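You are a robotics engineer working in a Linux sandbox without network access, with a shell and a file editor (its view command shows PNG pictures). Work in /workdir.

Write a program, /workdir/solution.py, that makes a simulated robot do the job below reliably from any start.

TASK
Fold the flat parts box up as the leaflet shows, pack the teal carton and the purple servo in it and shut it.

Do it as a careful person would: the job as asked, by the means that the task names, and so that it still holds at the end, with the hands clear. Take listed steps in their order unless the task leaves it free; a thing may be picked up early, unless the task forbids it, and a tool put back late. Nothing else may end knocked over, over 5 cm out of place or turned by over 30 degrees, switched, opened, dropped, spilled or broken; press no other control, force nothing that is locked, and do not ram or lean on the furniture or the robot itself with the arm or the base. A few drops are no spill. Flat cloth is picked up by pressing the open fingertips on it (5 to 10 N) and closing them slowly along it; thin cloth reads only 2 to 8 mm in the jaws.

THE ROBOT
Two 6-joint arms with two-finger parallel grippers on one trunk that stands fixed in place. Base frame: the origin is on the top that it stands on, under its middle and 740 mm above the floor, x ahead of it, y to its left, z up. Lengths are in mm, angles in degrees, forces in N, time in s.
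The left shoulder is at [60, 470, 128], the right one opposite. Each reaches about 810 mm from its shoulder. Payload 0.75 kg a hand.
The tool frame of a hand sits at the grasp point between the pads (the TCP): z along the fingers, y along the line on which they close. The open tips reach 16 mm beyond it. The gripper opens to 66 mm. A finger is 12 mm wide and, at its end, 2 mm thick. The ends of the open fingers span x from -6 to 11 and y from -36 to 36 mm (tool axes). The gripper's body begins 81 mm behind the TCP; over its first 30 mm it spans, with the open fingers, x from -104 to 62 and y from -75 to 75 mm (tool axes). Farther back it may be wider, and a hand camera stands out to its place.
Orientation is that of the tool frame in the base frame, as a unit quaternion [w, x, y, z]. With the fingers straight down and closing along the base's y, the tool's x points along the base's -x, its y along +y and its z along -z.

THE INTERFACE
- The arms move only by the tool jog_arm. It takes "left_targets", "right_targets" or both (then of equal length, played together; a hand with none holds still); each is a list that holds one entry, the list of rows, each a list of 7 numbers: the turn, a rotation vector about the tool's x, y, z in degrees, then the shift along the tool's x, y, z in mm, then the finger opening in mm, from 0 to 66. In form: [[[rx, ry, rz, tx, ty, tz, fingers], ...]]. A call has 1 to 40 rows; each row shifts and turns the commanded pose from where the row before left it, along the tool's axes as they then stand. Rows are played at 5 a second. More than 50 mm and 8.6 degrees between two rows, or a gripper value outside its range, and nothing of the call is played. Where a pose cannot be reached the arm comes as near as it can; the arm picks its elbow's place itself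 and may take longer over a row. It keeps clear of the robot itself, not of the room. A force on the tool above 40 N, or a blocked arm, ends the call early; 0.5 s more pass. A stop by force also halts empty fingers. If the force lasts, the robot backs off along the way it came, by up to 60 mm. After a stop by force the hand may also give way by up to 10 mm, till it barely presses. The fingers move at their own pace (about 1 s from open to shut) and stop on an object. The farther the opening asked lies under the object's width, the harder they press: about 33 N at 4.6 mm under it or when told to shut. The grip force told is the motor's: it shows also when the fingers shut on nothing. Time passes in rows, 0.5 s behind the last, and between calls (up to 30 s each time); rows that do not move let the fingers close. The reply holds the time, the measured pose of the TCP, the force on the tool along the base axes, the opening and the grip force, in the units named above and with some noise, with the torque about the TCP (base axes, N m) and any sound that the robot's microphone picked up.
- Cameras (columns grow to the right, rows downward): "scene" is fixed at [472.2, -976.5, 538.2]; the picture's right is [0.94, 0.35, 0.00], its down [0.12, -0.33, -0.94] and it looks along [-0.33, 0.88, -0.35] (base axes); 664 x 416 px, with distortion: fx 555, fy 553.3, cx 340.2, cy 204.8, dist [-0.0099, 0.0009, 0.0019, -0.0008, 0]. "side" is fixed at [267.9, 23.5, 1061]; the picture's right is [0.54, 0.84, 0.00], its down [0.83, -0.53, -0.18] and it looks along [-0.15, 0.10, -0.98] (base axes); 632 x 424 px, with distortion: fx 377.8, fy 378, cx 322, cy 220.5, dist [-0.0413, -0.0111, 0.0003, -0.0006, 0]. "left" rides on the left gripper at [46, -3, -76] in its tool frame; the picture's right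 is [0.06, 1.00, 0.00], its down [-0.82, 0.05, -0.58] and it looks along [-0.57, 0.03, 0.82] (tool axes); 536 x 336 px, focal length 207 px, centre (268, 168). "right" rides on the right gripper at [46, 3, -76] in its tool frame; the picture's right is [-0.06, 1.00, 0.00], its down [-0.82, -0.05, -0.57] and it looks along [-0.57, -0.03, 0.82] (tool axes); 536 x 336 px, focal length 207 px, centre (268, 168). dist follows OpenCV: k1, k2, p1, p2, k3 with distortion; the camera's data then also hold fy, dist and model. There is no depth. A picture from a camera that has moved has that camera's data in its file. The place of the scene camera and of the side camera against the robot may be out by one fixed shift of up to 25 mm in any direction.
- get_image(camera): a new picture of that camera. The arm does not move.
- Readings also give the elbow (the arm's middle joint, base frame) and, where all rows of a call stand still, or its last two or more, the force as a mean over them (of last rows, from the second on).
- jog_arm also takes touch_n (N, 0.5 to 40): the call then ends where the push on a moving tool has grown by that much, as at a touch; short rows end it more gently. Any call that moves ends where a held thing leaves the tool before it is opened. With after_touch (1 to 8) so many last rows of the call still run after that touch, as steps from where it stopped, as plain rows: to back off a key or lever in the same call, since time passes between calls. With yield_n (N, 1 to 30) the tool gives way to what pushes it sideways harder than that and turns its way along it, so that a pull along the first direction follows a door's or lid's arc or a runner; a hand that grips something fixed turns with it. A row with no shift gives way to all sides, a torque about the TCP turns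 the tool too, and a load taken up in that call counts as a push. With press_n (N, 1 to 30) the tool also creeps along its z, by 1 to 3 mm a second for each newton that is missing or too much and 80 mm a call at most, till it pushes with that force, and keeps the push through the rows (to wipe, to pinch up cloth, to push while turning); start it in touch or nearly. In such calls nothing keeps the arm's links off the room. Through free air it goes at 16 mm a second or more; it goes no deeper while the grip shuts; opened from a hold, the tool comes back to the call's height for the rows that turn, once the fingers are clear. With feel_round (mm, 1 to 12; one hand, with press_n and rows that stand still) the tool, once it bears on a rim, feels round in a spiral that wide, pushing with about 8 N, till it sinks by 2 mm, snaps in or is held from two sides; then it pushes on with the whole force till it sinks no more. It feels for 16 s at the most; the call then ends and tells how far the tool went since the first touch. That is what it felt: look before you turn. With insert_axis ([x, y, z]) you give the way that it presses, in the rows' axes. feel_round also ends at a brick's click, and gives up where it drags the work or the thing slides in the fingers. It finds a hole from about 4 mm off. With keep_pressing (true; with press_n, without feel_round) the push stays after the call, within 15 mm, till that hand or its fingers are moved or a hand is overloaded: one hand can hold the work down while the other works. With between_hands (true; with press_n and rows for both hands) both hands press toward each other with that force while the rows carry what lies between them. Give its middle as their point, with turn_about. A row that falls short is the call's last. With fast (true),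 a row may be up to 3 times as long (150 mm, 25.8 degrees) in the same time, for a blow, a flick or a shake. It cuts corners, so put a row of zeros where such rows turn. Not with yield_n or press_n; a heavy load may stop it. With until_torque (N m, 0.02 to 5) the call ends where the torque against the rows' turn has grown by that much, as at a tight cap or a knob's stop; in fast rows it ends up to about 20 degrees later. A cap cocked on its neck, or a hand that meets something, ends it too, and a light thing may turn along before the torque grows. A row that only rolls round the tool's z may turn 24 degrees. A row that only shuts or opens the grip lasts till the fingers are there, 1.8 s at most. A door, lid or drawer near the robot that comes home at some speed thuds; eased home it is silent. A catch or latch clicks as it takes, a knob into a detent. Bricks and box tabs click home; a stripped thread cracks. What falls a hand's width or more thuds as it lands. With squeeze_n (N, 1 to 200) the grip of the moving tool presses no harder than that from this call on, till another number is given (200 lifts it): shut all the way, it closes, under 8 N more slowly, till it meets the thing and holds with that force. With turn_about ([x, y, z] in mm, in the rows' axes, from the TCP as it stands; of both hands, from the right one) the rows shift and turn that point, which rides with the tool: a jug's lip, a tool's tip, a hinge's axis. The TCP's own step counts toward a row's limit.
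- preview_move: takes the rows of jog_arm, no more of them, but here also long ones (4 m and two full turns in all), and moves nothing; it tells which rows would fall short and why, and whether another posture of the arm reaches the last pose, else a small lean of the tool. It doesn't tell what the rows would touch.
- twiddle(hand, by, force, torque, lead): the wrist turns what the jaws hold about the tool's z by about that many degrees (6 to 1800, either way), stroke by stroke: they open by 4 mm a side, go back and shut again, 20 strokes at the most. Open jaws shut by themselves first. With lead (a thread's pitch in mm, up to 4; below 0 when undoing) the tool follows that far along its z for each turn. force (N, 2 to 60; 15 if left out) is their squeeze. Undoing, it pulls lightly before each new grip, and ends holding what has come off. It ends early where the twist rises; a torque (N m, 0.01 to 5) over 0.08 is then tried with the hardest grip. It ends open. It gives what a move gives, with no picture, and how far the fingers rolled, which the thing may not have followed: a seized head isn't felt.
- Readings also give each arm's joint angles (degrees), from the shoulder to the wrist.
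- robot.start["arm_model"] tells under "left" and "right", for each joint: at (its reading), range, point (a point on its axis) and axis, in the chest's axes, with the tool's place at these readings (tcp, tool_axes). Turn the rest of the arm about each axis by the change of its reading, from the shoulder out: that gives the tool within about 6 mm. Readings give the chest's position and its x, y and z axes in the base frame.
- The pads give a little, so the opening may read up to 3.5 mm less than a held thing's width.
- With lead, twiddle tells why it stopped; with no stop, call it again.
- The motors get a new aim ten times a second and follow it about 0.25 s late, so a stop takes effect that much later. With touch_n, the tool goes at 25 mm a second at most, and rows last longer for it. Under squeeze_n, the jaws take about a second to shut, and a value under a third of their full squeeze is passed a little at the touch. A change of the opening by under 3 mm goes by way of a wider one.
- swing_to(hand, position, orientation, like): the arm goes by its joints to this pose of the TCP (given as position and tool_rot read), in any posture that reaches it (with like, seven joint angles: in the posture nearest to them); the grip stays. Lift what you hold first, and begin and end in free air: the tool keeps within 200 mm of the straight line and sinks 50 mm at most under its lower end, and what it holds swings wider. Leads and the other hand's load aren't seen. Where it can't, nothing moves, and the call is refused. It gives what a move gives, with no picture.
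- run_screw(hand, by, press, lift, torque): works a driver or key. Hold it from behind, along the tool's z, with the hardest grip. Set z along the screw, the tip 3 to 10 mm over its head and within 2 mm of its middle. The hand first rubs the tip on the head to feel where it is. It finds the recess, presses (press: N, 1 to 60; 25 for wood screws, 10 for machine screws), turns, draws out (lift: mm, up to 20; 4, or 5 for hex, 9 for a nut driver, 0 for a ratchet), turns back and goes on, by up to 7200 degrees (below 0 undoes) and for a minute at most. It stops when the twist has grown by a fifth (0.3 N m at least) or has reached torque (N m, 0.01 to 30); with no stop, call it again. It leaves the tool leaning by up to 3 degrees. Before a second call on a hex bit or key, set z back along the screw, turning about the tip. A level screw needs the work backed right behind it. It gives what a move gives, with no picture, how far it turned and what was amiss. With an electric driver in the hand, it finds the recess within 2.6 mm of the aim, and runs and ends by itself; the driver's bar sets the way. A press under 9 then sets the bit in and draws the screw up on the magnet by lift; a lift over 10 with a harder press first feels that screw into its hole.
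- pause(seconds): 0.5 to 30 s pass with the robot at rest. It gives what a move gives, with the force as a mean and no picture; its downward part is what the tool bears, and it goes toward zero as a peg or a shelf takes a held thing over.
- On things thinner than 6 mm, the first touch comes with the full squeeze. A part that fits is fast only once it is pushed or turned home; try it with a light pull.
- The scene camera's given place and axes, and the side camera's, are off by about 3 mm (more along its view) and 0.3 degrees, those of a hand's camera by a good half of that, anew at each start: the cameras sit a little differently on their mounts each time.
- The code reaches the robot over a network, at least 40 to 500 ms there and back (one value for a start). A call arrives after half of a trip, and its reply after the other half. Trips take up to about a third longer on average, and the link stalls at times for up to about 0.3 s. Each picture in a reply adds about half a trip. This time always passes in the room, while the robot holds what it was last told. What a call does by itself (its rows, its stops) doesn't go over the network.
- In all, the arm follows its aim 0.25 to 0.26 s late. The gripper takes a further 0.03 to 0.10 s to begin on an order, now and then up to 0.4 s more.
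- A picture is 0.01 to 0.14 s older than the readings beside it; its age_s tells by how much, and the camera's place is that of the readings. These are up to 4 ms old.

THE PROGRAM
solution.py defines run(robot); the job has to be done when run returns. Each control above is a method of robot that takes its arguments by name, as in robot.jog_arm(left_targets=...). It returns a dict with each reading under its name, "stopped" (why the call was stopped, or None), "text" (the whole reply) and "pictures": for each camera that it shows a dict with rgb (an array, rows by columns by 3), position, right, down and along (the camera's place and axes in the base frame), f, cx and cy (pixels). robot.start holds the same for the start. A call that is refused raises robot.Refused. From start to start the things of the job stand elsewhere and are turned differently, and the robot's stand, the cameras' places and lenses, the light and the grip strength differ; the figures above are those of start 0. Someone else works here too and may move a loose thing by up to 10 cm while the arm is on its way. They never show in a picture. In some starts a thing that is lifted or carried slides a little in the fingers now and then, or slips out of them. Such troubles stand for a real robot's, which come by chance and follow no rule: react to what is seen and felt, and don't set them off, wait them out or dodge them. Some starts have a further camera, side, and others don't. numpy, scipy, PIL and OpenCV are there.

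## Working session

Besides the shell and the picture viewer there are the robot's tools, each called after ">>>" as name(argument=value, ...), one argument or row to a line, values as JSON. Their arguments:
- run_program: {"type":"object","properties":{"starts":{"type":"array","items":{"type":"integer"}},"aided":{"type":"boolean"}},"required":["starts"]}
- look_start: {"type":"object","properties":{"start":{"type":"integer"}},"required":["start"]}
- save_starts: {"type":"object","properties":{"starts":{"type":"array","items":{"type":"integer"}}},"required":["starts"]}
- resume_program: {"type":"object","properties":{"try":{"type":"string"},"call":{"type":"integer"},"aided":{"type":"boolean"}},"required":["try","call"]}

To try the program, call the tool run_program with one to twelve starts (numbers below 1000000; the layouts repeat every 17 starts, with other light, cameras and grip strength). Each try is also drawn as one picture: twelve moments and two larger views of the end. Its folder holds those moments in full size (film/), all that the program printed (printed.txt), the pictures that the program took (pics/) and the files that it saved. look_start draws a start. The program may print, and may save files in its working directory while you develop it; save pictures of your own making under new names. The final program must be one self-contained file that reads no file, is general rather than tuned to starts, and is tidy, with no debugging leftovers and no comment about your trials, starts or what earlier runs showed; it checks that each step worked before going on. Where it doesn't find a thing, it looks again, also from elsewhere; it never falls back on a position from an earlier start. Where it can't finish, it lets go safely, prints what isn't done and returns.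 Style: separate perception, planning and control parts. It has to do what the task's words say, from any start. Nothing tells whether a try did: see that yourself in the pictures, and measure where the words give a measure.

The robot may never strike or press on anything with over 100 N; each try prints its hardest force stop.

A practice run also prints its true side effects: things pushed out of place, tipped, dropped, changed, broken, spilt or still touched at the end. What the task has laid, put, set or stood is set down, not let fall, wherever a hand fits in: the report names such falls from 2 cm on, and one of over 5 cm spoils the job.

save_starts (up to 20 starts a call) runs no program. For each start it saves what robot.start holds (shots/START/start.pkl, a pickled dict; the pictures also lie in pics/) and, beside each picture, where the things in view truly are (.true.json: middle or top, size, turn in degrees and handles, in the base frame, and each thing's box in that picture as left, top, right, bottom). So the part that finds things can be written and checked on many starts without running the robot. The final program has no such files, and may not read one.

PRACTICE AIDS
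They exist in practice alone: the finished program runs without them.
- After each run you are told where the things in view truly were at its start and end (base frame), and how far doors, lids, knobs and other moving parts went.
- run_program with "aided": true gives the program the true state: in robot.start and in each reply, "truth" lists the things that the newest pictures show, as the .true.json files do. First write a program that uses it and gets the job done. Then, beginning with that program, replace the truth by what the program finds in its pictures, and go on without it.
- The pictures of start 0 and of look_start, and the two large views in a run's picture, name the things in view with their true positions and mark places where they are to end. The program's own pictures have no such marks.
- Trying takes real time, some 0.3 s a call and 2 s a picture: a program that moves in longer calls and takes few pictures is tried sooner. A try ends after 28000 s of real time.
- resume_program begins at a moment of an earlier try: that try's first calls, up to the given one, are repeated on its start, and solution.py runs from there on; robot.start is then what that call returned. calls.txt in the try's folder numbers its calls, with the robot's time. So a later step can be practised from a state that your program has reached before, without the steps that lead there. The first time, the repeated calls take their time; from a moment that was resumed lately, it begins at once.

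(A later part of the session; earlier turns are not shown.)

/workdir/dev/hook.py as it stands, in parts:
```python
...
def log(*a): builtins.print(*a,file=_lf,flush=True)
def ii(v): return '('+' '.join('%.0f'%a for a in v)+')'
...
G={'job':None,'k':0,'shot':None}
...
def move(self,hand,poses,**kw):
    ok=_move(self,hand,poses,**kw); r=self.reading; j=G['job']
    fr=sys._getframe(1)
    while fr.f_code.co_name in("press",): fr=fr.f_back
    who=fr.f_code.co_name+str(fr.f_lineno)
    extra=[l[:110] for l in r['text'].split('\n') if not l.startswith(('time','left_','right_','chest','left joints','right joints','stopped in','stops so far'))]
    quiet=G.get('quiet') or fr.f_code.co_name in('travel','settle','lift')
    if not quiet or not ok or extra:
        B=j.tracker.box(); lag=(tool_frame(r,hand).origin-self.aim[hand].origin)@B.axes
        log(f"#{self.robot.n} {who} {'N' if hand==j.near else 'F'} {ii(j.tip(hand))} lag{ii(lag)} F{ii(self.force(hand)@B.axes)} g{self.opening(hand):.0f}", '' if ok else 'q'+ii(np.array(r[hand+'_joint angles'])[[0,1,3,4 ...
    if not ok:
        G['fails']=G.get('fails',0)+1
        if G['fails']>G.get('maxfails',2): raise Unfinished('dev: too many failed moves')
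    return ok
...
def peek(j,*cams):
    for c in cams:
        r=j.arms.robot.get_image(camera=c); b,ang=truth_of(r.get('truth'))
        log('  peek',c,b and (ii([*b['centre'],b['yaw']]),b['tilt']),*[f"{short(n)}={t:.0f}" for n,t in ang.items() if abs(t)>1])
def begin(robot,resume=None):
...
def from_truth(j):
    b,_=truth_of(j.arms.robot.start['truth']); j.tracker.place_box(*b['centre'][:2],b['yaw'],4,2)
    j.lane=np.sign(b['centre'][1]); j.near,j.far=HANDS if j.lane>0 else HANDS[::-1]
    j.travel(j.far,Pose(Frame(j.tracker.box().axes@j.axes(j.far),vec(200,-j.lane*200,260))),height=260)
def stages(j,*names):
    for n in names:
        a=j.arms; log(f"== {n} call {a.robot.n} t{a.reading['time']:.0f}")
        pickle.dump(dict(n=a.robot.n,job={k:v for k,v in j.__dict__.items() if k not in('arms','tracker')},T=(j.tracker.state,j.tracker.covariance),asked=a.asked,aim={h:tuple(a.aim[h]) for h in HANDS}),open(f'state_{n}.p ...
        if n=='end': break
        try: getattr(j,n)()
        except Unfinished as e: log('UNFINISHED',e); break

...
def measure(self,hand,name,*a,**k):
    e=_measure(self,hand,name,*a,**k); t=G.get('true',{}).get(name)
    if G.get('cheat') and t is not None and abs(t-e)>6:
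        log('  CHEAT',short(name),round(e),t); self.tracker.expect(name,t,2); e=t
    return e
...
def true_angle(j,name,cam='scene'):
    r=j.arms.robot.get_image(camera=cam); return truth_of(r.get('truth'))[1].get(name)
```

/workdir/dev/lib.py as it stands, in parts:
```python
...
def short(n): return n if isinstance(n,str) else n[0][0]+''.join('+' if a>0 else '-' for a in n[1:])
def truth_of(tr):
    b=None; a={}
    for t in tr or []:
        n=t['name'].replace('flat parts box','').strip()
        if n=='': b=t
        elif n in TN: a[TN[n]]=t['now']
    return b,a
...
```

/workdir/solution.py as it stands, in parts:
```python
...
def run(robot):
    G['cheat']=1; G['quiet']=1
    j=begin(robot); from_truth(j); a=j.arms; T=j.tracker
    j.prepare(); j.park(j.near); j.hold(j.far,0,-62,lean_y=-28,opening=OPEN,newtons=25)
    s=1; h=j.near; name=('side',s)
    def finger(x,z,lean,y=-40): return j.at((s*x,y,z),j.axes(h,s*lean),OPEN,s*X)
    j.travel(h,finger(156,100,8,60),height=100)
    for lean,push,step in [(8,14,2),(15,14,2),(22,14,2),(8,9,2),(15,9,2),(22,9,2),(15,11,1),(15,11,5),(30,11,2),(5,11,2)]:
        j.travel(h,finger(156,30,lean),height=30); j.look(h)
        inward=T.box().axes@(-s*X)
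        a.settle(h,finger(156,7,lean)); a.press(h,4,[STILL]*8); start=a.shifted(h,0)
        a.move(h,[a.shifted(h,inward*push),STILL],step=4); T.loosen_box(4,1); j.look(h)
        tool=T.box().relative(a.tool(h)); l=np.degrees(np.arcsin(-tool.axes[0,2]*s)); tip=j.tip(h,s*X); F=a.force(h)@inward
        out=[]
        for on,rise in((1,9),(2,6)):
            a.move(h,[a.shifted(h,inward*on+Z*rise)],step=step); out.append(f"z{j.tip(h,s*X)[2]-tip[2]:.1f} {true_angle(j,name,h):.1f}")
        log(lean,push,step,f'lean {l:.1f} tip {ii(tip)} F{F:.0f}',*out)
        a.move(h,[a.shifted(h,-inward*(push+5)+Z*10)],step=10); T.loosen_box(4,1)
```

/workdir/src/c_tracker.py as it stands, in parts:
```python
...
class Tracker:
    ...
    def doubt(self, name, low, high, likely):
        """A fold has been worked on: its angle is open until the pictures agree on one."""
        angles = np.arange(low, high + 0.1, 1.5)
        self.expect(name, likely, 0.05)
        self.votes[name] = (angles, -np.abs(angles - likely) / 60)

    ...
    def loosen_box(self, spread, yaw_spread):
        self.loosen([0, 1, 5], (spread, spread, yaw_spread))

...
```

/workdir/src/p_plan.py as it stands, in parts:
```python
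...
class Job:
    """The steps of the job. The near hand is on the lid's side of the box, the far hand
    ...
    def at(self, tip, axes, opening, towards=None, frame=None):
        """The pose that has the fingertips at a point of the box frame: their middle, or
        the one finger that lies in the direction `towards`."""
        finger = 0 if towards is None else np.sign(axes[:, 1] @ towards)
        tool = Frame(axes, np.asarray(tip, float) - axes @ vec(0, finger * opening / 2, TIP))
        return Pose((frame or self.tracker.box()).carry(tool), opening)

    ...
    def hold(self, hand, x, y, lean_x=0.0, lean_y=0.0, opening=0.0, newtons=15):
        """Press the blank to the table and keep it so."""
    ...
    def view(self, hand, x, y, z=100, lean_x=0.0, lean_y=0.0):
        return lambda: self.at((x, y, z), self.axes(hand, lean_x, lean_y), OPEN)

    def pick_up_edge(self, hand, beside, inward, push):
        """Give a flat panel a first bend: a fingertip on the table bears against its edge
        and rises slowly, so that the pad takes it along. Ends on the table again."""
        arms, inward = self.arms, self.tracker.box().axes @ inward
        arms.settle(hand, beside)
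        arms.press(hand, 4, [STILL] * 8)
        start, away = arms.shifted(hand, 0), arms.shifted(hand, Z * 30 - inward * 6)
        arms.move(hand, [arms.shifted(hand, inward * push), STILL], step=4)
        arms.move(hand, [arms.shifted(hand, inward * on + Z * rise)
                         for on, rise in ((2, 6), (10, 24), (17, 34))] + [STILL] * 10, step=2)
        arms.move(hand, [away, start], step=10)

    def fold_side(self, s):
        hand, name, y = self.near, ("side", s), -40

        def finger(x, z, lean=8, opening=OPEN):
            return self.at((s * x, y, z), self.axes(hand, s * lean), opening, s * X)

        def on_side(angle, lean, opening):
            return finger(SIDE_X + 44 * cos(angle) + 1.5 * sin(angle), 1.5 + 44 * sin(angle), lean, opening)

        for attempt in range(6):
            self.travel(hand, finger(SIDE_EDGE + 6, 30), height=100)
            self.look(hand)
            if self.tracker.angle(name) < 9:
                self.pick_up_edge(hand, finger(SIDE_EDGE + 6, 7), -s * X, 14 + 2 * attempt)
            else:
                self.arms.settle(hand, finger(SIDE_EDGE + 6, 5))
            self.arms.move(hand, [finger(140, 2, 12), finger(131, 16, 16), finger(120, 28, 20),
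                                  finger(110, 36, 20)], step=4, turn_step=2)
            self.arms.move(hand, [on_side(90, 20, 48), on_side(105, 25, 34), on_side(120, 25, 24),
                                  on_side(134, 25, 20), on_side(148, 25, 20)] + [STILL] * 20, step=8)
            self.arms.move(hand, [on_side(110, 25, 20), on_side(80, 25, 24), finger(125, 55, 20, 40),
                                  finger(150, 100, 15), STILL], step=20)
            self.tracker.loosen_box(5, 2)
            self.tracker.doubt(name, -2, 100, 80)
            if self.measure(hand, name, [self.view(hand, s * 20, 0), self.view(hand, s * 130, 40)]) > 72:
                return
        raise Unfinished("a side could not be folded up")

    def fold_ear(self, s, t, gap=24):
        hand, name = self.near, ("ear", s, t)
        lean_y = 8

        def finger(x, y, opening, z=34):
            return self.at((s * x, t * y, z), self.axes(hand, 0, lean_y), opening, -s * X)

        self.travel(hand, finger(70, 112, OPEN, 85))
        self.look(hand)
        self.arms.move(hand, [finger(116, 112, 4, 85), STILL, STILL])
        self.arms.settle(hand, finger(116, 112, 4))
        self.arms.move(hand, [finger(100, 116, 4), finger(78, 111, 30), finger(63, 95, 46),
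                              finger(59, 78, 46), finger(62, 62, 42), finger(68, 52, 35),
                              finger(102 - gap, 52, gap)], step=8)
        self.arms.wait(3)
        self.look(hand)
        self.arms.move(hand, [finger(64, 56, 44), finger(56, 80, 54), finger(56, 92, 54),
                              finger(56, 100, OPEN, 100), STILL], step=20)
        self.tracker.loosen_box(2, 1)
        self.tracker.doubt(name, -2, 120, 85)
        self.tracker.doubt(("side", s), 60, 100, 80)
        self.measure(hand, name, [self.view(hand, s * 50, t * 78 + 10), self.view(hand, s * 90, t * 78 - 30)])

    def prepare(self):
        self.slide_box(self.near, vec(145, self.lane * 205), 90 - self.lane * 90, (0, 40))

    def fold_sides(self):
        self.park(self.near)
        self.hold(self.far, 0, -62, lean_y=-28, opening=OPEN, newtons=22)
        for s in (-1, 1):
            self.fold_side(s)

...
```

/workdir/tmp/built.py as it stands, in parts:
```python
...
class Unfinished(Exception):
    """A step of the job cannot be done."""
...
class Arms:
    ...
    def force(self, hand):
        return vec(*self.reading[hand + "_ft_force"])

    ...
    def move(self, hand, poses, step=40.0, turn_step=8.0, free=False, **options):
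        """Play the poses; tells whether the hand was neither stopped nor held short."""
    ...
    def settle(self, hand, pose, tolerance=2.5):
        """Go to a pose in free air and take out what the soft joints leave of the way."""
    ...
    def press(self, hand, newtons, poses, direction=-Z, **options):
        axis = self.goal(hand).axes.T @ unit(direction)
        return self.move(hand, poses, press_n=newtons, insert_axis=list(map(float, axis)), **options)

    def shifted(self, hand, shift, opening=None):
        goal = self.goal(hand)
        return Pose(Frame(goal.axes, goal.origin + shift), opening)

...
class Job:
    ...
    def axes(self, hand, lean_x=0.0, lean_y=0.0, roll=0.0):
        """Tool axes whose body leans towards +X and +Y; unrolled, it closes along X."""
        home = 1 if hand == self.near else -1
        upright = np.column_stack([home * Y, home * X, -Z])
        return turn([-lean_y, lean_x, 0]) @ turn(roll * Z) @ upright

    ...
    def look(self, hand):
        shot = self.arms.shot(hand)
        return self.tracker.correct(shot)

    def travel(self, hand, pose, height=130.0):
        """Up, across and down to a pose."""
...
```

```bash
cd /workdir; python3 - <<'E'
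s=open('solution.py').read()
a=s.index("    for lean,push,step in")
s=s[:a]+'''    for lean,push,relief in [(8,18,4),(15,18,4),(22,18,4),(8,18,6),(15,18,6),(22,18,6),(12,24,2),(12,14,5),(12,18,8),(30,18,5)]:
        j.travel(h,finger(156,30,lean),height=30); j.look(h)
        inward=T.box().axes@(-s*X)
        a.settle(h,finger(156,7,lean)); a.press(h,4,[STILL]*8); t0=j.tip(h,s*X)
        a.move(h,[a.shifted(h,Z*relief),a.shifted(h,inward*push+Z*relief),STILL],step=4); t1=j.tip(h,s*X); T.loosen_box(4,1); j.look(h)
        tip=j.tip(h,s*X); F=a.force(h)@T.box().axes
        out=[]
        for on,rise in((1,6),(1,5)):
            a.move(h,[a.shifted(h,inward*on+Z*rise)],step=3); out.append(f"z{j.tip(h,s*X)[2]-tip[2]:.1f} {true_angle(j,name,h):.1f}")
        log(lean,push,relief,f'moved {(t1-t0).round(1)} tip {ii(tip)} F{ii(F)}',*out)
        a.move(h,[a.shifted(h,-inward*(push+5)+Z*10)],step=10); T.loosen_box(4,1)
'''
open('solution.py','w').write(s)
E
```

```text
(no output)
```

>>> run_program(
  starts=[12,4],
  aided=true,
)

```text
start 12: the program ran to its end; ended at 181 s after 134 calls; force stops 0; side effects: post box is still touched; picture: runs/024_start12/film.png
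truly, at the start (base frame, mm): flat parts box middle [150.0, -128.0, 2.0], turned 172.0 degrees; teal carton middle [18.0, 239.0, 8.0], turned 15.0 degrees; flat parts box inside top [150.0, -130.0, 3.0], turned 172.0 degrees; purple servo middle [119.0, 213.0, 10.0], turned -28.0 degrees; red t-shirt middle [337.0, 247.0, 40.0]; flat parts box left side middle [270.0, -146.0, 2.0], turned to 0.0 degrees (shut 90.0, open 0.0); box leaflet middle [475.0, -232.0, 133.0], turned -89.0 degrees; flat parts box left front ear middle [285.0, -40.0, 2.0], turned to -0.0 degrees (shut 90.0, open 0.0); white basket middle [325.0, 265.0, 30.0], turned -90.0 degrees; flat parts box left back ear middle [254.0, -253.0, 2.0], turned to 0.0 degrees (shut 90.0, open 0.0); flat parts box front wall middle [167.0, -19.0, 2.0], turned to -0.0 degrees (shut 90.0, open 0.0); flat parts box wall top middle [171.0, 13.0, 2.0], turned to -0.0 degrees (shut 90.0, open 0.0); flat parts box inner wall middle [176.0, 45.0, 2.0], turned to -0.0 degrees (shut 90.0, open 0.0); flat parts box back wall middle [134.0, -238.0, 2.0], turned to -0.0 degrees (shut 90.0, open 0.0); flat parts box left lid wing middle [226.0, -362.0, 2.0], turned to 0.0 degrees (shut 90.0, open 0.0); flat parts box right side middle [31.0, -111.0, 2.0], turned to -0.0 degrees (shut 90.0, open 0.0)
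truly, at the end (base frame, mm): flat parts box middle [162.0, -222.0, 2.0], turned -179.0 degrees; teal carton middle [18.0, 239.0, 8.0], turned 15.0 degrees; flat parts box inside top [162.0, -223.0, 3.0], turned -179.0 degrees; purple servo middle [119.0, 213.0, 10.0], turned -28.0 degrees; flat parts box front wall middle [161.0, -111.0, 2.0], turned to 0.1 degrees (shut 90.0, open 0.0); flat parts box right side middle [41.0, -223.0, 2.0], turned to 0.9 degrees (shut 90.0, open 0.0); flat parts box wall top middle [160.0, -79.0, 2.0], turned to -0.1 degrees (shut 90.0, open 0.0); flat parts box right front ear middle [40.0, -115.0, 2.0], turned to 0.0 degrees (shut 90.0, open 0.0); flat parts box inner wall middle [160.0, -47.0, 2.0], turned to -0.0 degrees (shut 90.0, open 0.0); flat parts box left front ear middle [281.0, -113.0, 2.0], turned to 0.0 degrees (shut 90.0, open 0.0); flat parts box left side middle [283.0, -220.0, 2.0], turned to 0.2 degrees (shut 90.0, open 0.0); flat parts box right back ear middle [43.0, -331.0, 2.0], turned to 0.1 degrees (shut 90.0, open 0.0); flat parts box back wall middle [163.0, -333.0, 2.0], turned to -0.0 degrees (shut 90.0, open 0.0); flat parts box left back ear middle [284.0, -328.0, 2.0], turned to 0.2 degrees (shut 90.0, open 0.0); flat parts box right lid wing middle [55.0, -443.0, 2.0], turned to 0.0 degrees (shut 90.0, open 0.0); flat parts box lid middle [164.0, -438.0, 2.0], turned to -0.0 degrees (shut 90.0, open 0.0)
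truly, parts that move: flat parts box left side turns from 90 (shut) to 0 (open) degrees: 0 at the start, 0 to 0.3 on the way, 0.2 at the end; flat parts box left front ear turns from 90 (shut) to 0 (open) degrees: -0 at the start, -0 to -0 on the way, 0 at the end; flat parts box left back ear turns from 90 (shut) to 0 (open) degrees: 0 at the start, 0 to 0.2 on the way, 0.2 at the end; flat parts box front wall turns from 90 (shut) to 0 (open) degrees: -0 at the start, -0 to 0.2 on the way, 0.1 at the end; flat parts box wall top turns from 90 (shut) to 0 (open) degrees: -0 at the start, -0.1 to -0 on the way, -0.1 at the end; flat parts box inner wall turns from 90 (shut) to 0 (open) degrees: -0 at the start, -0 to -0 on the way, -0 at the end; flat parts box back wall turns from 90 (shut) to 0 (open) degrees: -0 at the start, -0 to 0.1 on the way, -0 at the end; flat parts box left lid wing turns from 90 (shut) to 0 (open) degrees: 0 at the start, 0 to 0.1 on the way, 0.1 at the end

start 4: the program ran to its end; ended at 157 s after 140 calls; force stops 0; side effects: post box is still touched; picture: runs/024_start4/film.png
truly, at the start (base frame, mm): flat parts box middle [182.0, -202.0, 2.0], turned -176.0 degrees; teal carton middle [59.0, 181.0, 8.0], turned -84.0 degrees; flat parts box inside top [182.0, -204.0, 3.0], turned -176.0 degrees; purple servo middle [138.0, 244.0, 10.0], turned -82.0 degrees; flat parts box left front ear middle [294.0, -86.0, 2.0], turned to -0.0 degrees (shut 90.0, open 0.0); red t-shirt middle [337.0, 247.0, 40.0]; flat parts box inner wall middle [169.0, -27.0, 2.0], turned to -0.0 degrees (shut 90.0, open 0.0); box leaflet middle [470.0, -198.0, 133.0], turned -81.0 degrees; flat parts box wall top middle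 [172.0, -59.0, 2.0], turned to -0.0 degrees (shut 90.0, open 0.0); white basket middle [325.0, 265.0, 30.0], turned -90.0 degrees; flat parts box front wall middle [174.0, -91.0, 2.0], turned to -0.0 degrees (shut 90.0, open 0.0); flat parts box left side middle [303.0, -193.0, 2.0], turned to 0.0 degrees (shut 90.0, open 0.0); flat parts box left back ear middle [310.0, -300.0, 2.0], turned to 0.0 degrees (shut 90.0, open 0.0); flat parts box back wall middle [191.0, -312.0, 2.0], turned to -0.0 degrees (shut 90.0, open 0.0); flat parts box left lid wing middle [308.0, -413.0, 2.0], turned to 0.0 degrees (shut 90.0, open 0.0); flat parts box lid middle [198.0, -418.0, 2.0], turned to 0.0 degrees (shut 90.0, open 0.0)
truly, at the end (base frame, mm): flat parts box middle [147.0, -219.0, 2.0], turned -174.0 degrees; teal carton middle [59.0, 181.0, 8.0], turned -84.0 degrees; flat parts box inside top [147.0, -221.0, 3.0], turned -174.0 degrees; purple servo middle [138.0, 244.0, 10.0], turned -82.0 degrees; flat parts box front wall middle [136.0, -109.0, 2.0], turned to 0.1 degrees (shut 90.0, open 0.0); flat parts box right side middle [27.0, -232.0, 2.0], turned to 0.0 degrees (shut 90.0, open 0.0); flat parts box wall top middle [132.0, -77.0, 2.0], turned to -0.0 degrees (shut 90.0, open 0.0); flat parts box right front ear middle [16.0, -125.0, 2.0], turned to 0.0 degrees (shut 90.0, open 0.0); flat parts box inner wall middle [129.0, -45.0, 2.0], turned to -0.0 degrees (shut 90.0, open 0.0); flat parts box left front ear middle [256.0, -100.0, 2.0], turned to 0.0 degrees (shut 90.0, open 0.0); flat parts box left side middle [267.0, -207.0, 2.0], turned to 0.2 degrees (shut 90.0, open 0.0); flat parts box right back ear middle [38.0, -339.0, 2.0], turned to 0.1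 degrees (shut 90.0, open 0.0); flat parts box back wall middle [158.0, -330.0, 2.0], turned to 0.0 degrees (shut 90.0, open 0.0); flat parts box left back ear middle [278.0, -314.0, 2.0], turned to 0.2 degrees (shut 90.0, open 0.0); flat parts box right lid wing middle [61.0, -449.0, 2.0], turned to 0.0 degrees (shut 90.0, open 0.0); flat parts box lid middle [169.0, -435.0, 2.0], turned to -0.0 degrees (shut 90.0, open 0.0)
truly, parts that move: flat parts box left front ear turns from 90 (shut) to 0 (open) degrees: -0 at the start, -0 to -0 on the way, 0 at the end; flat parts box inner wall turns from 90 (shut) to 0 (open) degrees: -0 at the start, -0 to -0 on the way, -0 at the end; flat parts box wall top turns from 90 (shut) to 0 (open) degrees: -0 at the start, -0 to -0 on the way, -0 at the end; flat parts box front wall turns from 90 (shut) to 0 (open) degrees: -0 at the start, -0 to 0.1 on the way, 0.1 at the end; flat parts box left side turns from 90 (shut) to 0 (open) degrees: 0 at the start, 0 to 0.3 on the way, 0.2 at the end; flat parts box left back ear turns from 90 (shut) to 0 (open) degrees: 0 at the start, 0 to 0.2 on the way, 0.2 at the end; flat parts box back wall turns from 90 (shut) to 0 (open) degrees: -0 at the start, -0 to -0 on the way, 0 at the end; flat parts box left lid wing turns from 90 (shut) to 0 (open) degrees: 0 at the start, 0 to 0 on the way, 0 at the end
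```

```bash
cd /workdir; dev/L
```

```text
/workdir/runs/024_start12
8 18 4 moved [-7. 1. -0.1] tip (148 -41 -3) F(10 -6 4) z1.9 2.4 z6.4 6.4
15 18 4 moved [-8.2 0.5 -0.1] tip (147 -40 -2) F(9 -6 3) z2.1 2.1 z5.9 6.1
22 18 4 moved [-8. 0.1 -0.2] tip (147 -40 -2) F(9 -8 0) z2.4 2.5 z5.8 0.6
8 18 6 moved [-8.4 0.9 0.2] tip (148 -40 -2) F(8 -8 -3) z3.4 4.5 z7.5 8.3
15 18 6 moved [-7.3 1.3 -0. ] tip (147 -39 -2) F(10 -9 -3) z3.2 3.4 z7.9 8.1
22 18 6 moved [-7.8 1.3 -0.1] tip (147 -39 -1) F(9 -8 -1) z4.0 4.4 z8.7 0.2
12 24 2 moved [-6.6 -0.5 -0.2] tip (148 -40 -2) F(13 -4 7) z0.1 0.4 z4.9 5.0
12 14 5 moved [-7.6 0.8 -0.1] tip (148 -40 -2) F(7 -8 0) z2.5 3.2 z7.7 7.6
12 18 8 moved [-8.1 1.5 1.4] tip (147 -40 -1) F(10 -10 -5) z4.2 5.2 z9.5 0.0
30 18 5 moved [-9.2 1.4 -0.3] tip (147 -41 -1) F(9 -5 -3) z3.2 3.2 z8.8 0.9
134 180.7 s jog_arm
/workdir/runs/024_start4
#1 travel655 F (-184 -219 206) lag(0 0 0) F(6 -9 -3) g66 q(57 47 16 -0 117 56) left hand out of reach, approached as far as the arm can: row 1 (row 1: the arm is stretched; short by 16.0 mm
8 18 4 moved [-7.2 2.2 -0.1] tip (149 -42 2) F(10 -8 -3) z3.4 3.3 z6.9 6.7
15 18 4 moved [-6.9 0.8 0.3] tip (149 -40 3) F(10 -11 -3) z4.0 4.5 z8.6 0.7
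22 18 4 moved [-7.1 2. 0.9] tip (150 -39 4) F(11 -8 -3) z4.4 0.7 z8.4 0.7
8 18 6 moved [-6.7 2.4 3.2] tip (149 -38 7) F(10 -8 -2) z3.3 0.3 z8.4 0.3
15 18 6 moved [-18.4 2. 3.8] tip (137 -39 7) F(3 -10 -3) z3.6 0.0 z7.9 0.0
22 18 6 moved [-16.5 1.3 3.4] tip (138 -40 7) F(3 -10 -1) z4.1 0.0 z7.6 0.0
12 24 2 moved [-7. 0.3 0.1] tip (149 -41 3) F(14 -10 -2) z3.5 3.3 z8.1 0.3
12 14 5 moved [-6.1 2.2 2.1] tip (149 -39 5) F(9 -10 -4) z4.1 0.8 z8.3 0.8
12 18 8 moved [-18.1 2.1 4.6] tip (137 -40 7) F(3 -11 -3) z4.5 0.6 z8.7 0.6
30 18 5 moved [-4.2 0.8 0.5] tip (151 -40 4) F(14 -9 -3) z4.7 3.4 z10.2 8.9
140 156.6 s jog_arm
```

```bash
cd /workdir; python3 - <<'E'
p='src/p_plan.py'; s=open(p).read()
a=s.index("    def pick_up_edge("); b=s.index("    def fold_side(self")
s=s[:a]+'''    def pick_up_edge(self, hand, beside, inward):
        """Give a flat panel a first bend: a fingertip on the table bears against its edge
        and rises slowly, so that the pad takes it along. Ends on the table again."""
        arms, inward = self.arms, self.tracker.box().axes @ inward
        arms.settle(hand, beside)
        arms.press(hand, 4, [STILL] * 8)

        def step(on, rise):
            return arms.shifted(hand, inward * on + Z * rise)

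        push, back = [step(0, 2), step(20, 2), STILL], [step(-4, 26), step(0, 4)]
        rise = [step(21, 12), step(24, 26), step(29, 36)] + [STILL] * 8
        arms.move(hand, push, step=4)
        arms.move(hand, rise, step=3)
        arms.move(hand, back, step=12)

'''+s[b:]
s=s.replace("self.pick_up_edge(hand, finger(SIDE_EDGE + 6, 7), -s * X, 14 + 2 * attempt)","self.pick_up_edge(hand, finger(SIDE_EDGE + 6, 7), -s * X)")
s=s.replace("def finger(x, z, lean=8, opening=OPEN):","def finger(x, z, lean=7, opening=OPEN):")
s=s.replace('''            self.travel(hand, finger(SIDE_EDGE + 6, 30), height=100)
''','''            self.travel(hand, self.view(hand, s * 110, 50)(), height=100)
            self.travel(hand, finger(SIDE_EDGE + 6, 30), height=100)
''')
s=s.replace("[self.view(hand, s * 20, 0), self.view(hand, s * 130, 40)]) > 72:\n                return","[self.view(hand, s * 130, 50), self.view(hand, s * 20, 50)]) > 74:\n                return self.travel(hand, self.view(hand, s * 110, 50)(), height=100)")
s=s.replace("self.hold(self.far, 0, -62, lean_y=-28, opening=OPEN, newtons=22)","self.hold(self.far, 6, -68, lean_y=-28, opening=46, newtons=25)")
s=s.replace("[finger(140, 2, 12), finger(131, 16, 16), finger(120, 28, 20),\n                                  finger(110, 36, 20)]","[finger(139, 4, 12), finger(132, 17, 16), finger(122, 29, 20),\n                                  finger(111, 37, 20)]")
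open(p,'w').write(s)
p='dev/hook.py'; s=open(p).read()
s=s.replace("vec(200,-j.lane*200,260)","vec(200,-j.lane*260,240)").replace("height=260)","height=240)")
s=s.replace("quiet=G.get('quiet') or fr.f_code.co_name in('travel','settle','lift')","quiet=G.get('quiet') or fr.f_code.co_name in('travel','settle','lift','hold')+G.get('mute',())")
open(p,'w').write(s)
E
cat > solution.py <<'E'
exec(open('/workdir/dev/hook.py').read())
def run(robot):
    G['cheat']=1; G['mute']=('pick_up_edge',)
    j=begin(robot); from_truth(j)
    stages(j,'prepare','fold_sides','fold_back_ears','fold_front_ears','end'); peek(j,'scene')
E
```

```text
(no output)
```

>>> run_program(
  starts=[12,4],
  aided=true,
)

```text
start 12: the program ran to its end; ended at 302 s after 135 calls; force stops 0; side effects: post box inner is still touched; picture: runs/025_start12/film.png
truly, at the start (base frame, mm): flat parts box middle [150.0, -128.0, 2.0], turned 172.0 degrees; teal carton middle [18.0, 239.0, 8.0], turned 15.0 degrees; flat parts box inside top [150.0, -130.0, 3.0], turned 172.0 degrees; purple servo middle [119.0, 213.0, 10.0], turned -28.0 degrees; red t-shirt middle [337.0, 247.0, 40.0]; flat parts box left side middle [270.0, -146.0, 2.0], turned to 0.0 degrees (shut 90.0, open 0.0); box leaflet middle [475.0, -232.0, 133.0], turned -89.0 degrees; flat parts box left front ear middle [285.0, -40.0, 2.0], turned to -0.0 degrees (shut 90.0, open 0.0); white basket middle [325.0, 265.0, 30.0], turned -90.0 degrees; flat parts box left back ear middle [254.0, -253.0, 2.0], turned to 0.0 degrees (shut 90.0, open 0.0); flat parts box front wall middle [167.0, -19.0, 2.0], turned to -0.0 degrees (shut 90.0, open 0.0); flat parts box wall top middle [171.0, 13.0, 2.0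], turned to -0.0 degrees (shut 90.0, open 0.0); flat parts box inner wall middle [176.0, 45.0, 2.0], turned to -0.0 degrees (shut 90.0, open 0.0); flat parts box back wall middle [134.0, -238.0, 2.0], turned to -0.0 degrees (shut 90.0, open 0.0); flat parts box left lid wing middle [226.0, -362.0, 2.0], turned to 0.0 degrees (shut 90.0, open 0.0); flat parts box right side middle [31.0, -111.0, 2.0], turned to -0.0 degrees (shut 90.0, open 0.0)
truly, at the end (base frame, mm): flat parts box middle [140.0, -215.0, 2.0], turned 173.0 degrees; teal carton middle [18.0, 239.0, 8.0], turned 15.0 degrees; flat parts box inside top [140.0, -217.0, 3.0], turned 173.0 degrees; purple servo middle [119.0, 213.0, 10.0], turned -28.0 degrees; flat parts box inner wall middle [160.0, -41.0, 2.0], turned to 0.2 degrees (shut 90.0, open 0.0); flat parts box wall top middle [156.0, -73.0, 2.0], turned to -0.2 degrees (shut 90.0, open 0.0); flat parts box front wall middle [153.0, -105.0, 2.0], turned to 0.0 degrees (shut 90.0, open 0.0); flat parts box right front ear middle [55.0, -97.0, 30.0], turned to -0.2 degrees (shut 90.0, open 0.0); flat parts box right side middle [43.0, -204.0, 30.0], turned to 77.2 degrees (shut 90.0, open 0.0); flat parts box left front ear middle [249.0, -120.0, 30.0], turned to 0.8 degrees (shut 90.0, open 0.0); flat parts box left side middle [237.0, -227.0, 30.0], turned to 78.1 degrees (shut 90.0, open 0.0); flat parts box right back ear middle [30.0, -311.0, 30.0], turned to -0.6 degrees (shut 90.0, open 0.0); flat parts box back wall middle [127.0, -325.0, 2.0], turned to -0.1 degrees (shut 90.0, open 0.0); flat parts box left back ear middle [225.0, -333.0, 30.0], turned to -1.0 degrees (shut 90.0, open 0.0); flat parts box lid middle [115.0, -430.0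, 2.0], turned to 0.1 degrees (shut 90.0, open 0.0); flat parts box right lid wing middle [6.0, -421.0, 2.0], turned to 0.1 degrees (shut 90.0, open 0.0)
truly, parts that move: flat parts box left side turns from 90 (shut) to 0 (open) degrees: 0 at the start, 0 to 136.9 on the way, 78.1 at the end; flat parts box left front ear turns from 90 (shut) to 0 (open) degrees: -0 at the start, -4.3 to 0.8 on the way, 0.8 at the end; flat parts box left back ear turns from 90 (shut) to 0 (open) degrees: 0 at the start, -4.3 to 0.2 on the way, -1 at the end; flat parts box front wall turns from 90 (shut) to 0 (open) degrees: -0 at the start, -0 to 0.9 on the way, 0 at the end; flat parts box wall top turns from 90 (shut) to 0 (open) degrees: -0 at the start, -0.2 to -0 on the way, -0.2 at the end; flat parts box inner wall turns from 90 (shut) to 0 (open) degrees: -0 at the start, -0 to 0.2 on the way, 0.2 at the end; flat parts box back wall turns from 90 (shut) to 0 (open) degrees: -0 at the start, -0.7 to -0 on the way, -0.1 at the end; flat parts box left lid wing turns from 90 (shut) to 0 (open) degrees: 0 at the start, 0 to 0.1 on the way, 0.1 at the end

start 4: the program ran to its end; ended at 216 s after 107 calls; force stops 0; side effects: post box is still touched; post box right back ear is still touched; picture: runs/025_start4/film.png
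truly, at the start (base frame, mm): flat parts box middle [182.0, -202.0, 2.0], turned -176.0 degrees; teal carton middle [59.0, 181.0, 8.0], turned -84.0 degrees; flat parts box inside top [182.0, -204.0, 3.0], turned -176.0 degrees; purple servo middle [138.0, 244.0, 10.0], turned -82.0 degrees; flat parts box left front ear middle [294.0, -86.0, 2.0], turned to -0.0 degrees (shut 90.0, open 0.0); red t-shirt middle [337.0, 247.0, 40.0]; flat parts box inner wall middle [169.0, -27.0, 2.0], turned to -0.0 degrees (shut 90.0, open 0.0); box leaflet middle [470.0, -198.0, 133.0], turned -81.0 degrees; flat parts box wall top middle [172.0, -59.0, 2.0], turned to -0.0 degrees (shut 90.0, open 0.0); white basket middle [325.0, 265.0, 30.0], turned -90.0 degrees; flat parts box front wall middle [174.0, -91.0, 2.0], turned to -0.0 degrees (shut 90.0, open 0.0); flat parts box left side middle [303.0, -193.0, 2.0], turned to 0.0 degrees (shut 90.0, open 0.0); flat parts box left back ear middle [310.0, -300.0, 2.0], turned to 0.0 degrees (shut 90.0, open 0.0); flat parts box back wall middle [191.0, -312.0, 2.0], turned to -0.0 degrees (shut 90.0, open 0.0); flat parts box left lid wing middle [308.0, -413.0, 2.0], turned to 0.0 degrees (shut 90.0, open 0.0); flat parts box lid middle [198.0, -418.0, 2.0], turned to 0.0 degrees (shut 90.0, open 0.0)
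truly, at the end (base frame, mm): flat parts box middle [158.0, -220.0, 2.0], turned -175.0 degrees; teal carton middle [59.0, 181.0, 8.0], turned -84.0 degrees; flat parts box inside top [159.0, -222.0, 3.0], turned -175.0 degrees; purple servo middle [138.0, 244.0, 10.0], turned -82.0 degrees; flat parts box front wall middle [148.0, -110.0, 2.0], turned to 0.8 degrees (shut 90.0, open 0.0); flat parts box right back ear middle [70.0, -337.0, 29.0], turned to 2.8 degrees (shut 90.0, open 0.0); flat parts box wall top middle [145.0, -78.0, 2.0], turned to 0.7 degrees (shut 90.0, open 0.0); flat parts box inner wall middle [142.0, -46.0, 3.0], turned to -0.0 degrees (shut 90.0, open 0.0); flat parts box right front ear middle [47.0, -123.0, 29.0], turned to -0.8 degrees (shut 90.0, open 0.0); flat parts box left front ear middle [246.0, -104.0, 30.0], turned to -1.3 degrees (shut 90.0, open 0.0); flat parts box left side middle [255.0, -211.0, 30.0], turned to 78.6 degrees (shut 90.0, open 0.0); flat parts box right side middle [58.0, -230.0, 29.0], turned to 71.1 degrees (shut 90.0, open 0.0); flat parts box right lid wing middle [70.0, -449.0, 2.0], turned to 0.1 degrees (shut 90.0, open 0.0); flat parts box back wall middle [169.0, -330.0, 2.0], turned to -0.0 degrees (shut 90.0, open 0.0); flat parts box lid middle [179.0, -435.0, 2.0], turned to -0.0 degrees (shut 90.0, open 0.0); flat parts box left back ear middle [265.0, -318.0, 30.0], turned to 0.3 degrees (shut 90.0, open 0.0)
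truly, parts that move: flat parts box left front ear turns from 90 (shut) to 0 (open) degrees: -0 at the start, -7 to -0 on the way, -1.3 at the end; flat parts box inner wall turns from 90 (shut) to 0 (open) degrees: -0 at the start, -0 to -0 on the way, -0 at the end; flat parts box wall top turns from 90 (shut) to 0 (open) degrees: -0 at the start, -0 to 0.7 on the way, 0.7 at the end; flat parts box front wall turns from 90 (shut) to 0 (open) degrees: -0 at the start, -0 to 0.9 on the way, 0.8 at the end; flat parts box left side turns from 90 (shut) to 0 (open) degrees: 0 at the start, 0 to 138.2 on the way, 78.6 at the end; flat parts box left back ear turns from 90 (shut) to 0 (open) degrees: 0 at the start, -6.9 to 0.3 on the way, 0.3 at the end; flat parts box back wall turns from 90 (shut) to 0 (open) degrees: -0 at the start, -0.3 to -0 on the way, -0 at the end; flat parts box left lid wing turns from 90 (shut) to 0 (open) degrees: 0 at the start, 0 to 0.1 on the way, 0 at the end
```

```bash
cd /workdir; W=170 dev/L
```

```text
/workdir/runs/025_start12
== prepare call 1 t4
 L1r 46/122 (152 -131 173) T(150 -128 172)
#6 slide_box691 N (-13 113 1) lag(0 -9 4) F(-0 -10 12) g66 
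 L2r 57/149 (150 -205 179) T(151 -202 177)
== fold_sides call 9 t18
 L3l 55/127 (151 -202 178) T(151 -202 177)
 L4r 23/51 (149 -212 178) T(152 -216 178)
#24 fold_side745 N (-94 -33 44) lag(-14 7 -4) F(-14 -6 -2) g66 
#25 fold_side747 N (-49 -39 32) lag(-3 1 3) F(-2 -1 10) g20 
#26 fold_side749 N (-115 -37 100) lag(3 3 -9) F(-2 -2 -7) g66 
 L5r 26/65 (145 -219 175) T(143 -223 174) s-=78/80[7]
 L6r 27/63 (148 -221 175) T(143 -223 174)
#37 fold_side745 N (81 -37 45) lag(2 3 -3) F(0 -1 -8) g66 
#38 fold_side747 N (55 -42 34) lag(9 -2 5) F(7 2 6) g21 
#39 fold_side749 N (118 -37 104) lag(1 3 -4) F(2 -3 -5) g66 
 L7r 26/59 (154 -226 177) T(147 -224 175) s+=0/1[0]
 L8r 31/67 (152 -224 176) T(147 -225 175) s+=0/-0[10]
 L9r 29/67 (152 -224 176) T(147 -225 175)
#52 fold_side745 N (81 -35 44) lag(2 4 -4) F(1 -2 -6) g66 
#53 fold_side747 N (49 -39 33) lag(3 1 4) F(2 0 3) g20 
#54 fold_side749 N (119 -36 103) lag(1 4 -5) F(1 -2 -7) g66 
 L10r 26/61 (155 -226 176) T(148 -225 176) s+=0/-0[4]
 L11r 31/65 (155 -226 176) T(148 -225 176) s+=0/-2[14]
 L12r 30/67 (155 -226 176) T(148 -225 176)
#67 fold_side745 N (81 -36 43) lag(1 4 -6) F(1 -4 -7) g66 
#68 fold_side747 N (48 -40 32) lag(2 -0 2) F(1 1 5) g20 
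#69 fold_side749 N (118 -37 102) lag(0 3 -7) F(0 -2 -6) g66 
 L13r 28/60 (157 -230 177) T(149 -226 176) s+=2/10[1]
 L14r 33/68 (157 -229 176) T(149 -226 176) s+=2/-0[6]
 L15r 31/67 (157 -229 176) T(149 -226 176)
#81 fold_side745 N (88 -39 46) lag(8 1 -2) F(5 -4 -5) g66 
#82 fold_side747 N (49 -41 36) lag(3 -0 6) F(3 1 9) g20 
#83 fold_side749 N (118 -37 104) lag(0 3 -5) F(1 -1 -7) g66 
 L16r 30/62 (158 -231 177) T(151 -226 176) s+=77/76[7]
== fold_back_ears call 85 t204
 L17r 56/132 (155 -230 176) T(151 -226 176)
#88 fold_ear766 N (-116 114 84) lag(2 2 -1) F(5 2 -3) g4 
#91 fold_ear768 N (-87 55 32) lag(3 3 -2) F(3 5 2) g24 
 L18r LOST 6/78 (155 -230 176) T(151 -226 176) s-=119/78
#94 fold_ear773 N (-85 101 94) lag(4 1 -6) F(-1 -2 -6) g66 
 L19r 40/96 (155 -230 176) T(150 -226 176) s-=78/80[8] e-+=-0/-2[4]
 L20r 66/145 (156 -231 176) T(150 -226 176) e-+=-0/-2[8]
 L21r 48/153 (157 -232 176) T(150 -226 176)
#100 fold_ear766 N (116 114 81) lag(-2 2 -4) F(-0 -0 -2) g3 
#101 settle578 N (117 111 38) lag(0 0 0) F(1 1 6) g3 q(105 -42 158 -2 58 17) right hand out of reach, approached as far as the arm can: row 3 (row 3: the arm would meet t
#102 fold_ear768 N (116 111 37) lag(0 0 0) F(1 1 5) g3 q(104 -41 158 -2 58 16) right hand out of reach, approached as far as the arm can: row 1 (row 1: the arm would meet
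 L22r 17/31 (159 -232 176) T(150 -226 176)
#105 fold_ear773 N (88 102 97) lag(-1 2 -3) F(-0 -2 -6) g66 
 L23r 48/108 (159 -232 176) T(150 -226 176) s+=77/76[6] e++=0/1[4]
== fold_front_ears call 106 t243
 L24l 63/152 (154 -210 176) T(147 -206 175)
 L25r 33/82 (151 -213 176) T(148 -212 176)
#115 fold_ear766 N (-117 -111 82) lag(1 1 -3) F(4 6 -0) g5 
#117 fold_ear768 N (-89 -52 30) lag(1 0 -4) F(-5 -8 -2) g24 
 L26r LOST 6/47 (151 -213 176) T(137 -214 173) s-=110/78
#120 fold_ear773 N (-87 -98 88) lag(2 2 -12) F(0 -1 -8) g66 
 L27r 25/64 (148 -215 174) T(137 -214 173) s-=78/80[0] e--=1/-0[4]
 L28r 35/74 (148 -215 174) T(137 -214 173) s-=78/80[5] e--=1/-0[7]
 L29r 37/85 (149 -214 174) T(137 -214 173)
#126 fold_ear766 N (117 -109 83) lag(-1 3 -2) F(-1 8 -2) g4 
#128 fold_ear768 N (90 -51 32) lag(-0 0 -2) F(1 -9 -1) g24 
 L30r 7/49 (148 -215 174) T(140 -215 173) s+=113/77
#131 fold_ear773 N (88 -96 91) lag(-1 3 -8) F(-1 -3 -6) g66 
 L31r 30/69 (149 -215 174) T(140 -215 173) s+=77/78[1] e+-=-0/-2[4]
 L32r 33/76 (148 -215 174) T(140 -215 173) s+=77/78[5] e+-=-0/-2[5]
== end call 134 t300
 peek scene ('(140 -215 2 173)', 0) s+=77 s-=78
135 301.6 s get_image
/workdir/runs/025_start4
#1 travel655 F (-185 -219 204) lag(0 0 0) F(7 -12 -5) g66 q(57 46 18 -0 116 56) left hand out of reach, approached as far as the arm can: row 1 (row 1: the arm is stretch
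== prepare call 1 t1
 L1r 43/131 (183 -204 -176) T(182 -202 -176)
#5 slide_box691 N (44 36 7) lag(-9 -2 4) F(-8 -6 11) g65 
 L2r 55/147 (143 -200 183) T(140 -195 -176)
#11 slide_box691 N (2 46 6) lag(-8 -3 4) F(-10 -6 14) g65 
 L3r 53/145 (141 -202 183) T(136 -197 -176)
== fold_sides call 14 t20
 L4l 67/141 (138 -202 183) T(136 -197 -176)
 L5r 23/50 (135 -209 183) T(138 -211 -176)
#29 fold_side745 N (-92 -33 47) lag(-12 7 -1) F(-12 -7 -4) g66 
#30 fold_side747 N (-52 -39 36) lag(-6 1 7) F(-4 1 12) g20 
#31 fold_side749 N (-116 -36 101) lag(2 4 -8) F(0 -0 -8) g66 
 L6r 25/59 (129 -215 180) T(131 -219 -179) s-=78/79[4]
 L7r 20/54 (134 -219 182) T(131 -219 -179)
#42 fold_side745 N (81 -34 42) lag(1 5 -6) F(-0 0 -9) g66 
#43 fold_side747 N (47 -41 31) lag(2 -1 2) F(1 -1 5) g20 
#44 fold_side749 N (119 -37 103) lag(1 3 -6) F(0 0 -8) g66 
 L8r 26/59 (140 -222 183) T(137 -221 -177) s+=0/-0[3]
 L9r 30/65 (139 -222 182) T(137 -221 -177) s+=0/-2[8]
 L10r 27/65 (140 -223 182) T(137 -221 -177)
#56 fold_side745 N (79 -36 43) lag(-1 3 -5) F(-0 0 -8) g65 
#57 fold_side747 N (46 -41 33) lag(0 -1 4) F(1 -2 4) g20 
#58 fold_side749 N (117 -39 104) lag(-1 1 -5) F(1 0 -7) g65 
 L11r 26/59 (145 -223 183) T(142 -221 -176) s+=0/-2[2]
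 L12r 32/68 (145 -224 183) T(142 -221 -176) s+=0/-2[9]
 L13r 26/65 (145 -224 183) T(142 -221 -176)
#71 fold_side745 N (82 -35 47) lag(2 5 -1) F(1 -2 -7) g66 
#72 fold_side747 N (47 -40 35) lag(1 0 6) F(1 0 5) g20 
#73 fold_side749 N (119 -36 106) lag(1 4 -3) F(1 0 -7) g65 
 L14r 27/63 (147 -225 183) T(144 -222 -175) s+=0/-2[2]
 L15r 32/68 (147 -225 183) T(144 -222 -175) s+=0/-2[7]
 L16r 25/66 (147 -226 183) T(144 -222 -175)
#86 fold_side745 N (93 -36 44) lag(12 4 -4) F(7 -3 -11) g66 
#87 fold_side747 N (54 -42 36) lag(8 -1 7) F(8 1 16) g21 
#88 fold_side749 N (121 -36 106) lag(3 4 -2) F(0 -0 -7) g66 
 L17r 30/61 (161 -226 184) T(160 -220 -174) s+=81/82[9] e++=-8/0
== fold_back_ears call 90 t190
 L18r 65/143 (159 -221 185) T(160 -220 -174)
#93 fold_ear766 N (-114 115 84) lag(5 3 -1) F(7 3 -3) g5 
#96 fold_ear768 N (-87 56 30) lag(3 3 -4) F(5 6 2) g23 
 L19r LOST 7/78 (159 -221 185) T(159 -220 -174) s-=119/78 s+=72/82 e++=2/-8
#99 fold_ear773 N (-85 101 93) lag(4 1 -7) F(1 -0 -8) g66 
 L20r 40/95 (158 -222 185) T(158 -220 -175) s-=79/78[8] e-+=0/-2[4]
 L21r 59/133 (159 -223 185) T(158 -220 -175) e-+=0/-2[8]
 L22r 60/143 (161 -224 186) T(158 -220 -175)
#105 fold_ear766 N (110 109 87) lag(0 0 0) F(-1 -2 3) g5 q(84 -50 154 2 70 -11) right hand out of reach, approached as far as the arm can: row 1 (row 1: the arm would mee
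#106 settle578 N (111 110 80) lag(0 0 0) F(-1 2 6) g5 q(85 -50 155 2 69 -10) right hand out of reach, approached as far as the arm can: row 1 (row 1: the arm would meet t
UNFINISHED dev: too many failed moves
 peek scene ('(158 -220 2 -175)', 0) e++=3 e--=-1 s-=79 s+=71
107 216.0 s get_image
```

```bash
cd /workdir; python3 - <<'E'
p='src/p_plan.py'; s=open(p).read()
a=s.index("    def fold_ear("); b=s.index("    def prepare(self")
s=s[:a]+'''    def fold_ear(self, s, t):
        """One fingertip swings the ear round. It works low, so that the side stays up."""
        hand, name, peak = self.near, ("ear", s, t), 152

        def finger(angle, z=12, radius=46):
            gap = 1.5 + 6 * abs(sin(angle)) + 4 * max(0, -cos(angle))
            x = 95 - radius * sin(angle) + gap * cos(angle)
            y = EAR_Y + radius * cos(angle) + gap * sin(angle)
            axes = self.axes(hand, s * max(16 * cos(angle), -10), -4 * t * cos(angle))
            return self.at((s * x, t * y, z), axes, OPEN, s * X)

        for attempt in range(4):
            start = self.tracker.angle(name) - 24
            self.travel(hand, finger(start, 85), height=90)
            self.look(hand)
            self.arms.settle(hand, finger(start))
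            self.arms.move(hand, [finger(a) for a in np.arange(start, peak, 10)] + [finger(peak)]
                           + [STILL] * 18, step=10)
            self.dev(hand)
            self.arms.move(hand, [finger(a) for a in (130, 110, 90, 70)] + [finger(70, 100), STILL], step=20)
            self.tracker.loosen_box(3, 1)
            self.tracker.doubt(name, -2, 120, 85)
            angle = self.measure(hand, name, [self.view(hand, s * 40, t * 78 + 20), self.view(hand, s * 90, t * 78 - 30)])
            if angle > 80:
                return
            peak += min(8, 88 - angle)
        raise Unfinished("an ear could not be turned in")

'''+s[b:]
s=s.replace('''        push, back = [step(0, 2), step(20, 2), STILL], [step(-4, 26), step(0, 4)]
        rise = [step(21, 12), step(24, 26), step(29, 36)] + [STILL] * 8
''','''        push, back = [step(0, 2), step(30, 2), STILL], [step(-4, 26), step(0, 4)]
        rise = [step(31, 12), step(34, 26), step(38, 36)] + [STILL] * 8
''')
s=s.replace("self.lane * 205","self.lane * 195")
open(p,'w').write(s)
p='dev/hook.py'; s=open(p).read()
s+='''
def dev(self,hand):
    r=self.arms.robot.get_image(camera=hand); b,ang=truth_of(r.get('truth'))
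    log('  now',*[f"{short(n)}={t:.0f}" for n,t in ang.items() if abs(t)>2])
Job.dev=dev
'''
open(p,'w').write(s)
E
cat > solution.py <<'E'
exec(open('/workdir/dev/hook.py').read())
def run(robot):
    G['cheat']=1
    j=begin(robot); from_truth(j)
    stages(j,'prepare','fold_sides','fold_back_ears','fold_front_ears','end'); peek(j,'scene')
E
```

```text
(no output)
```

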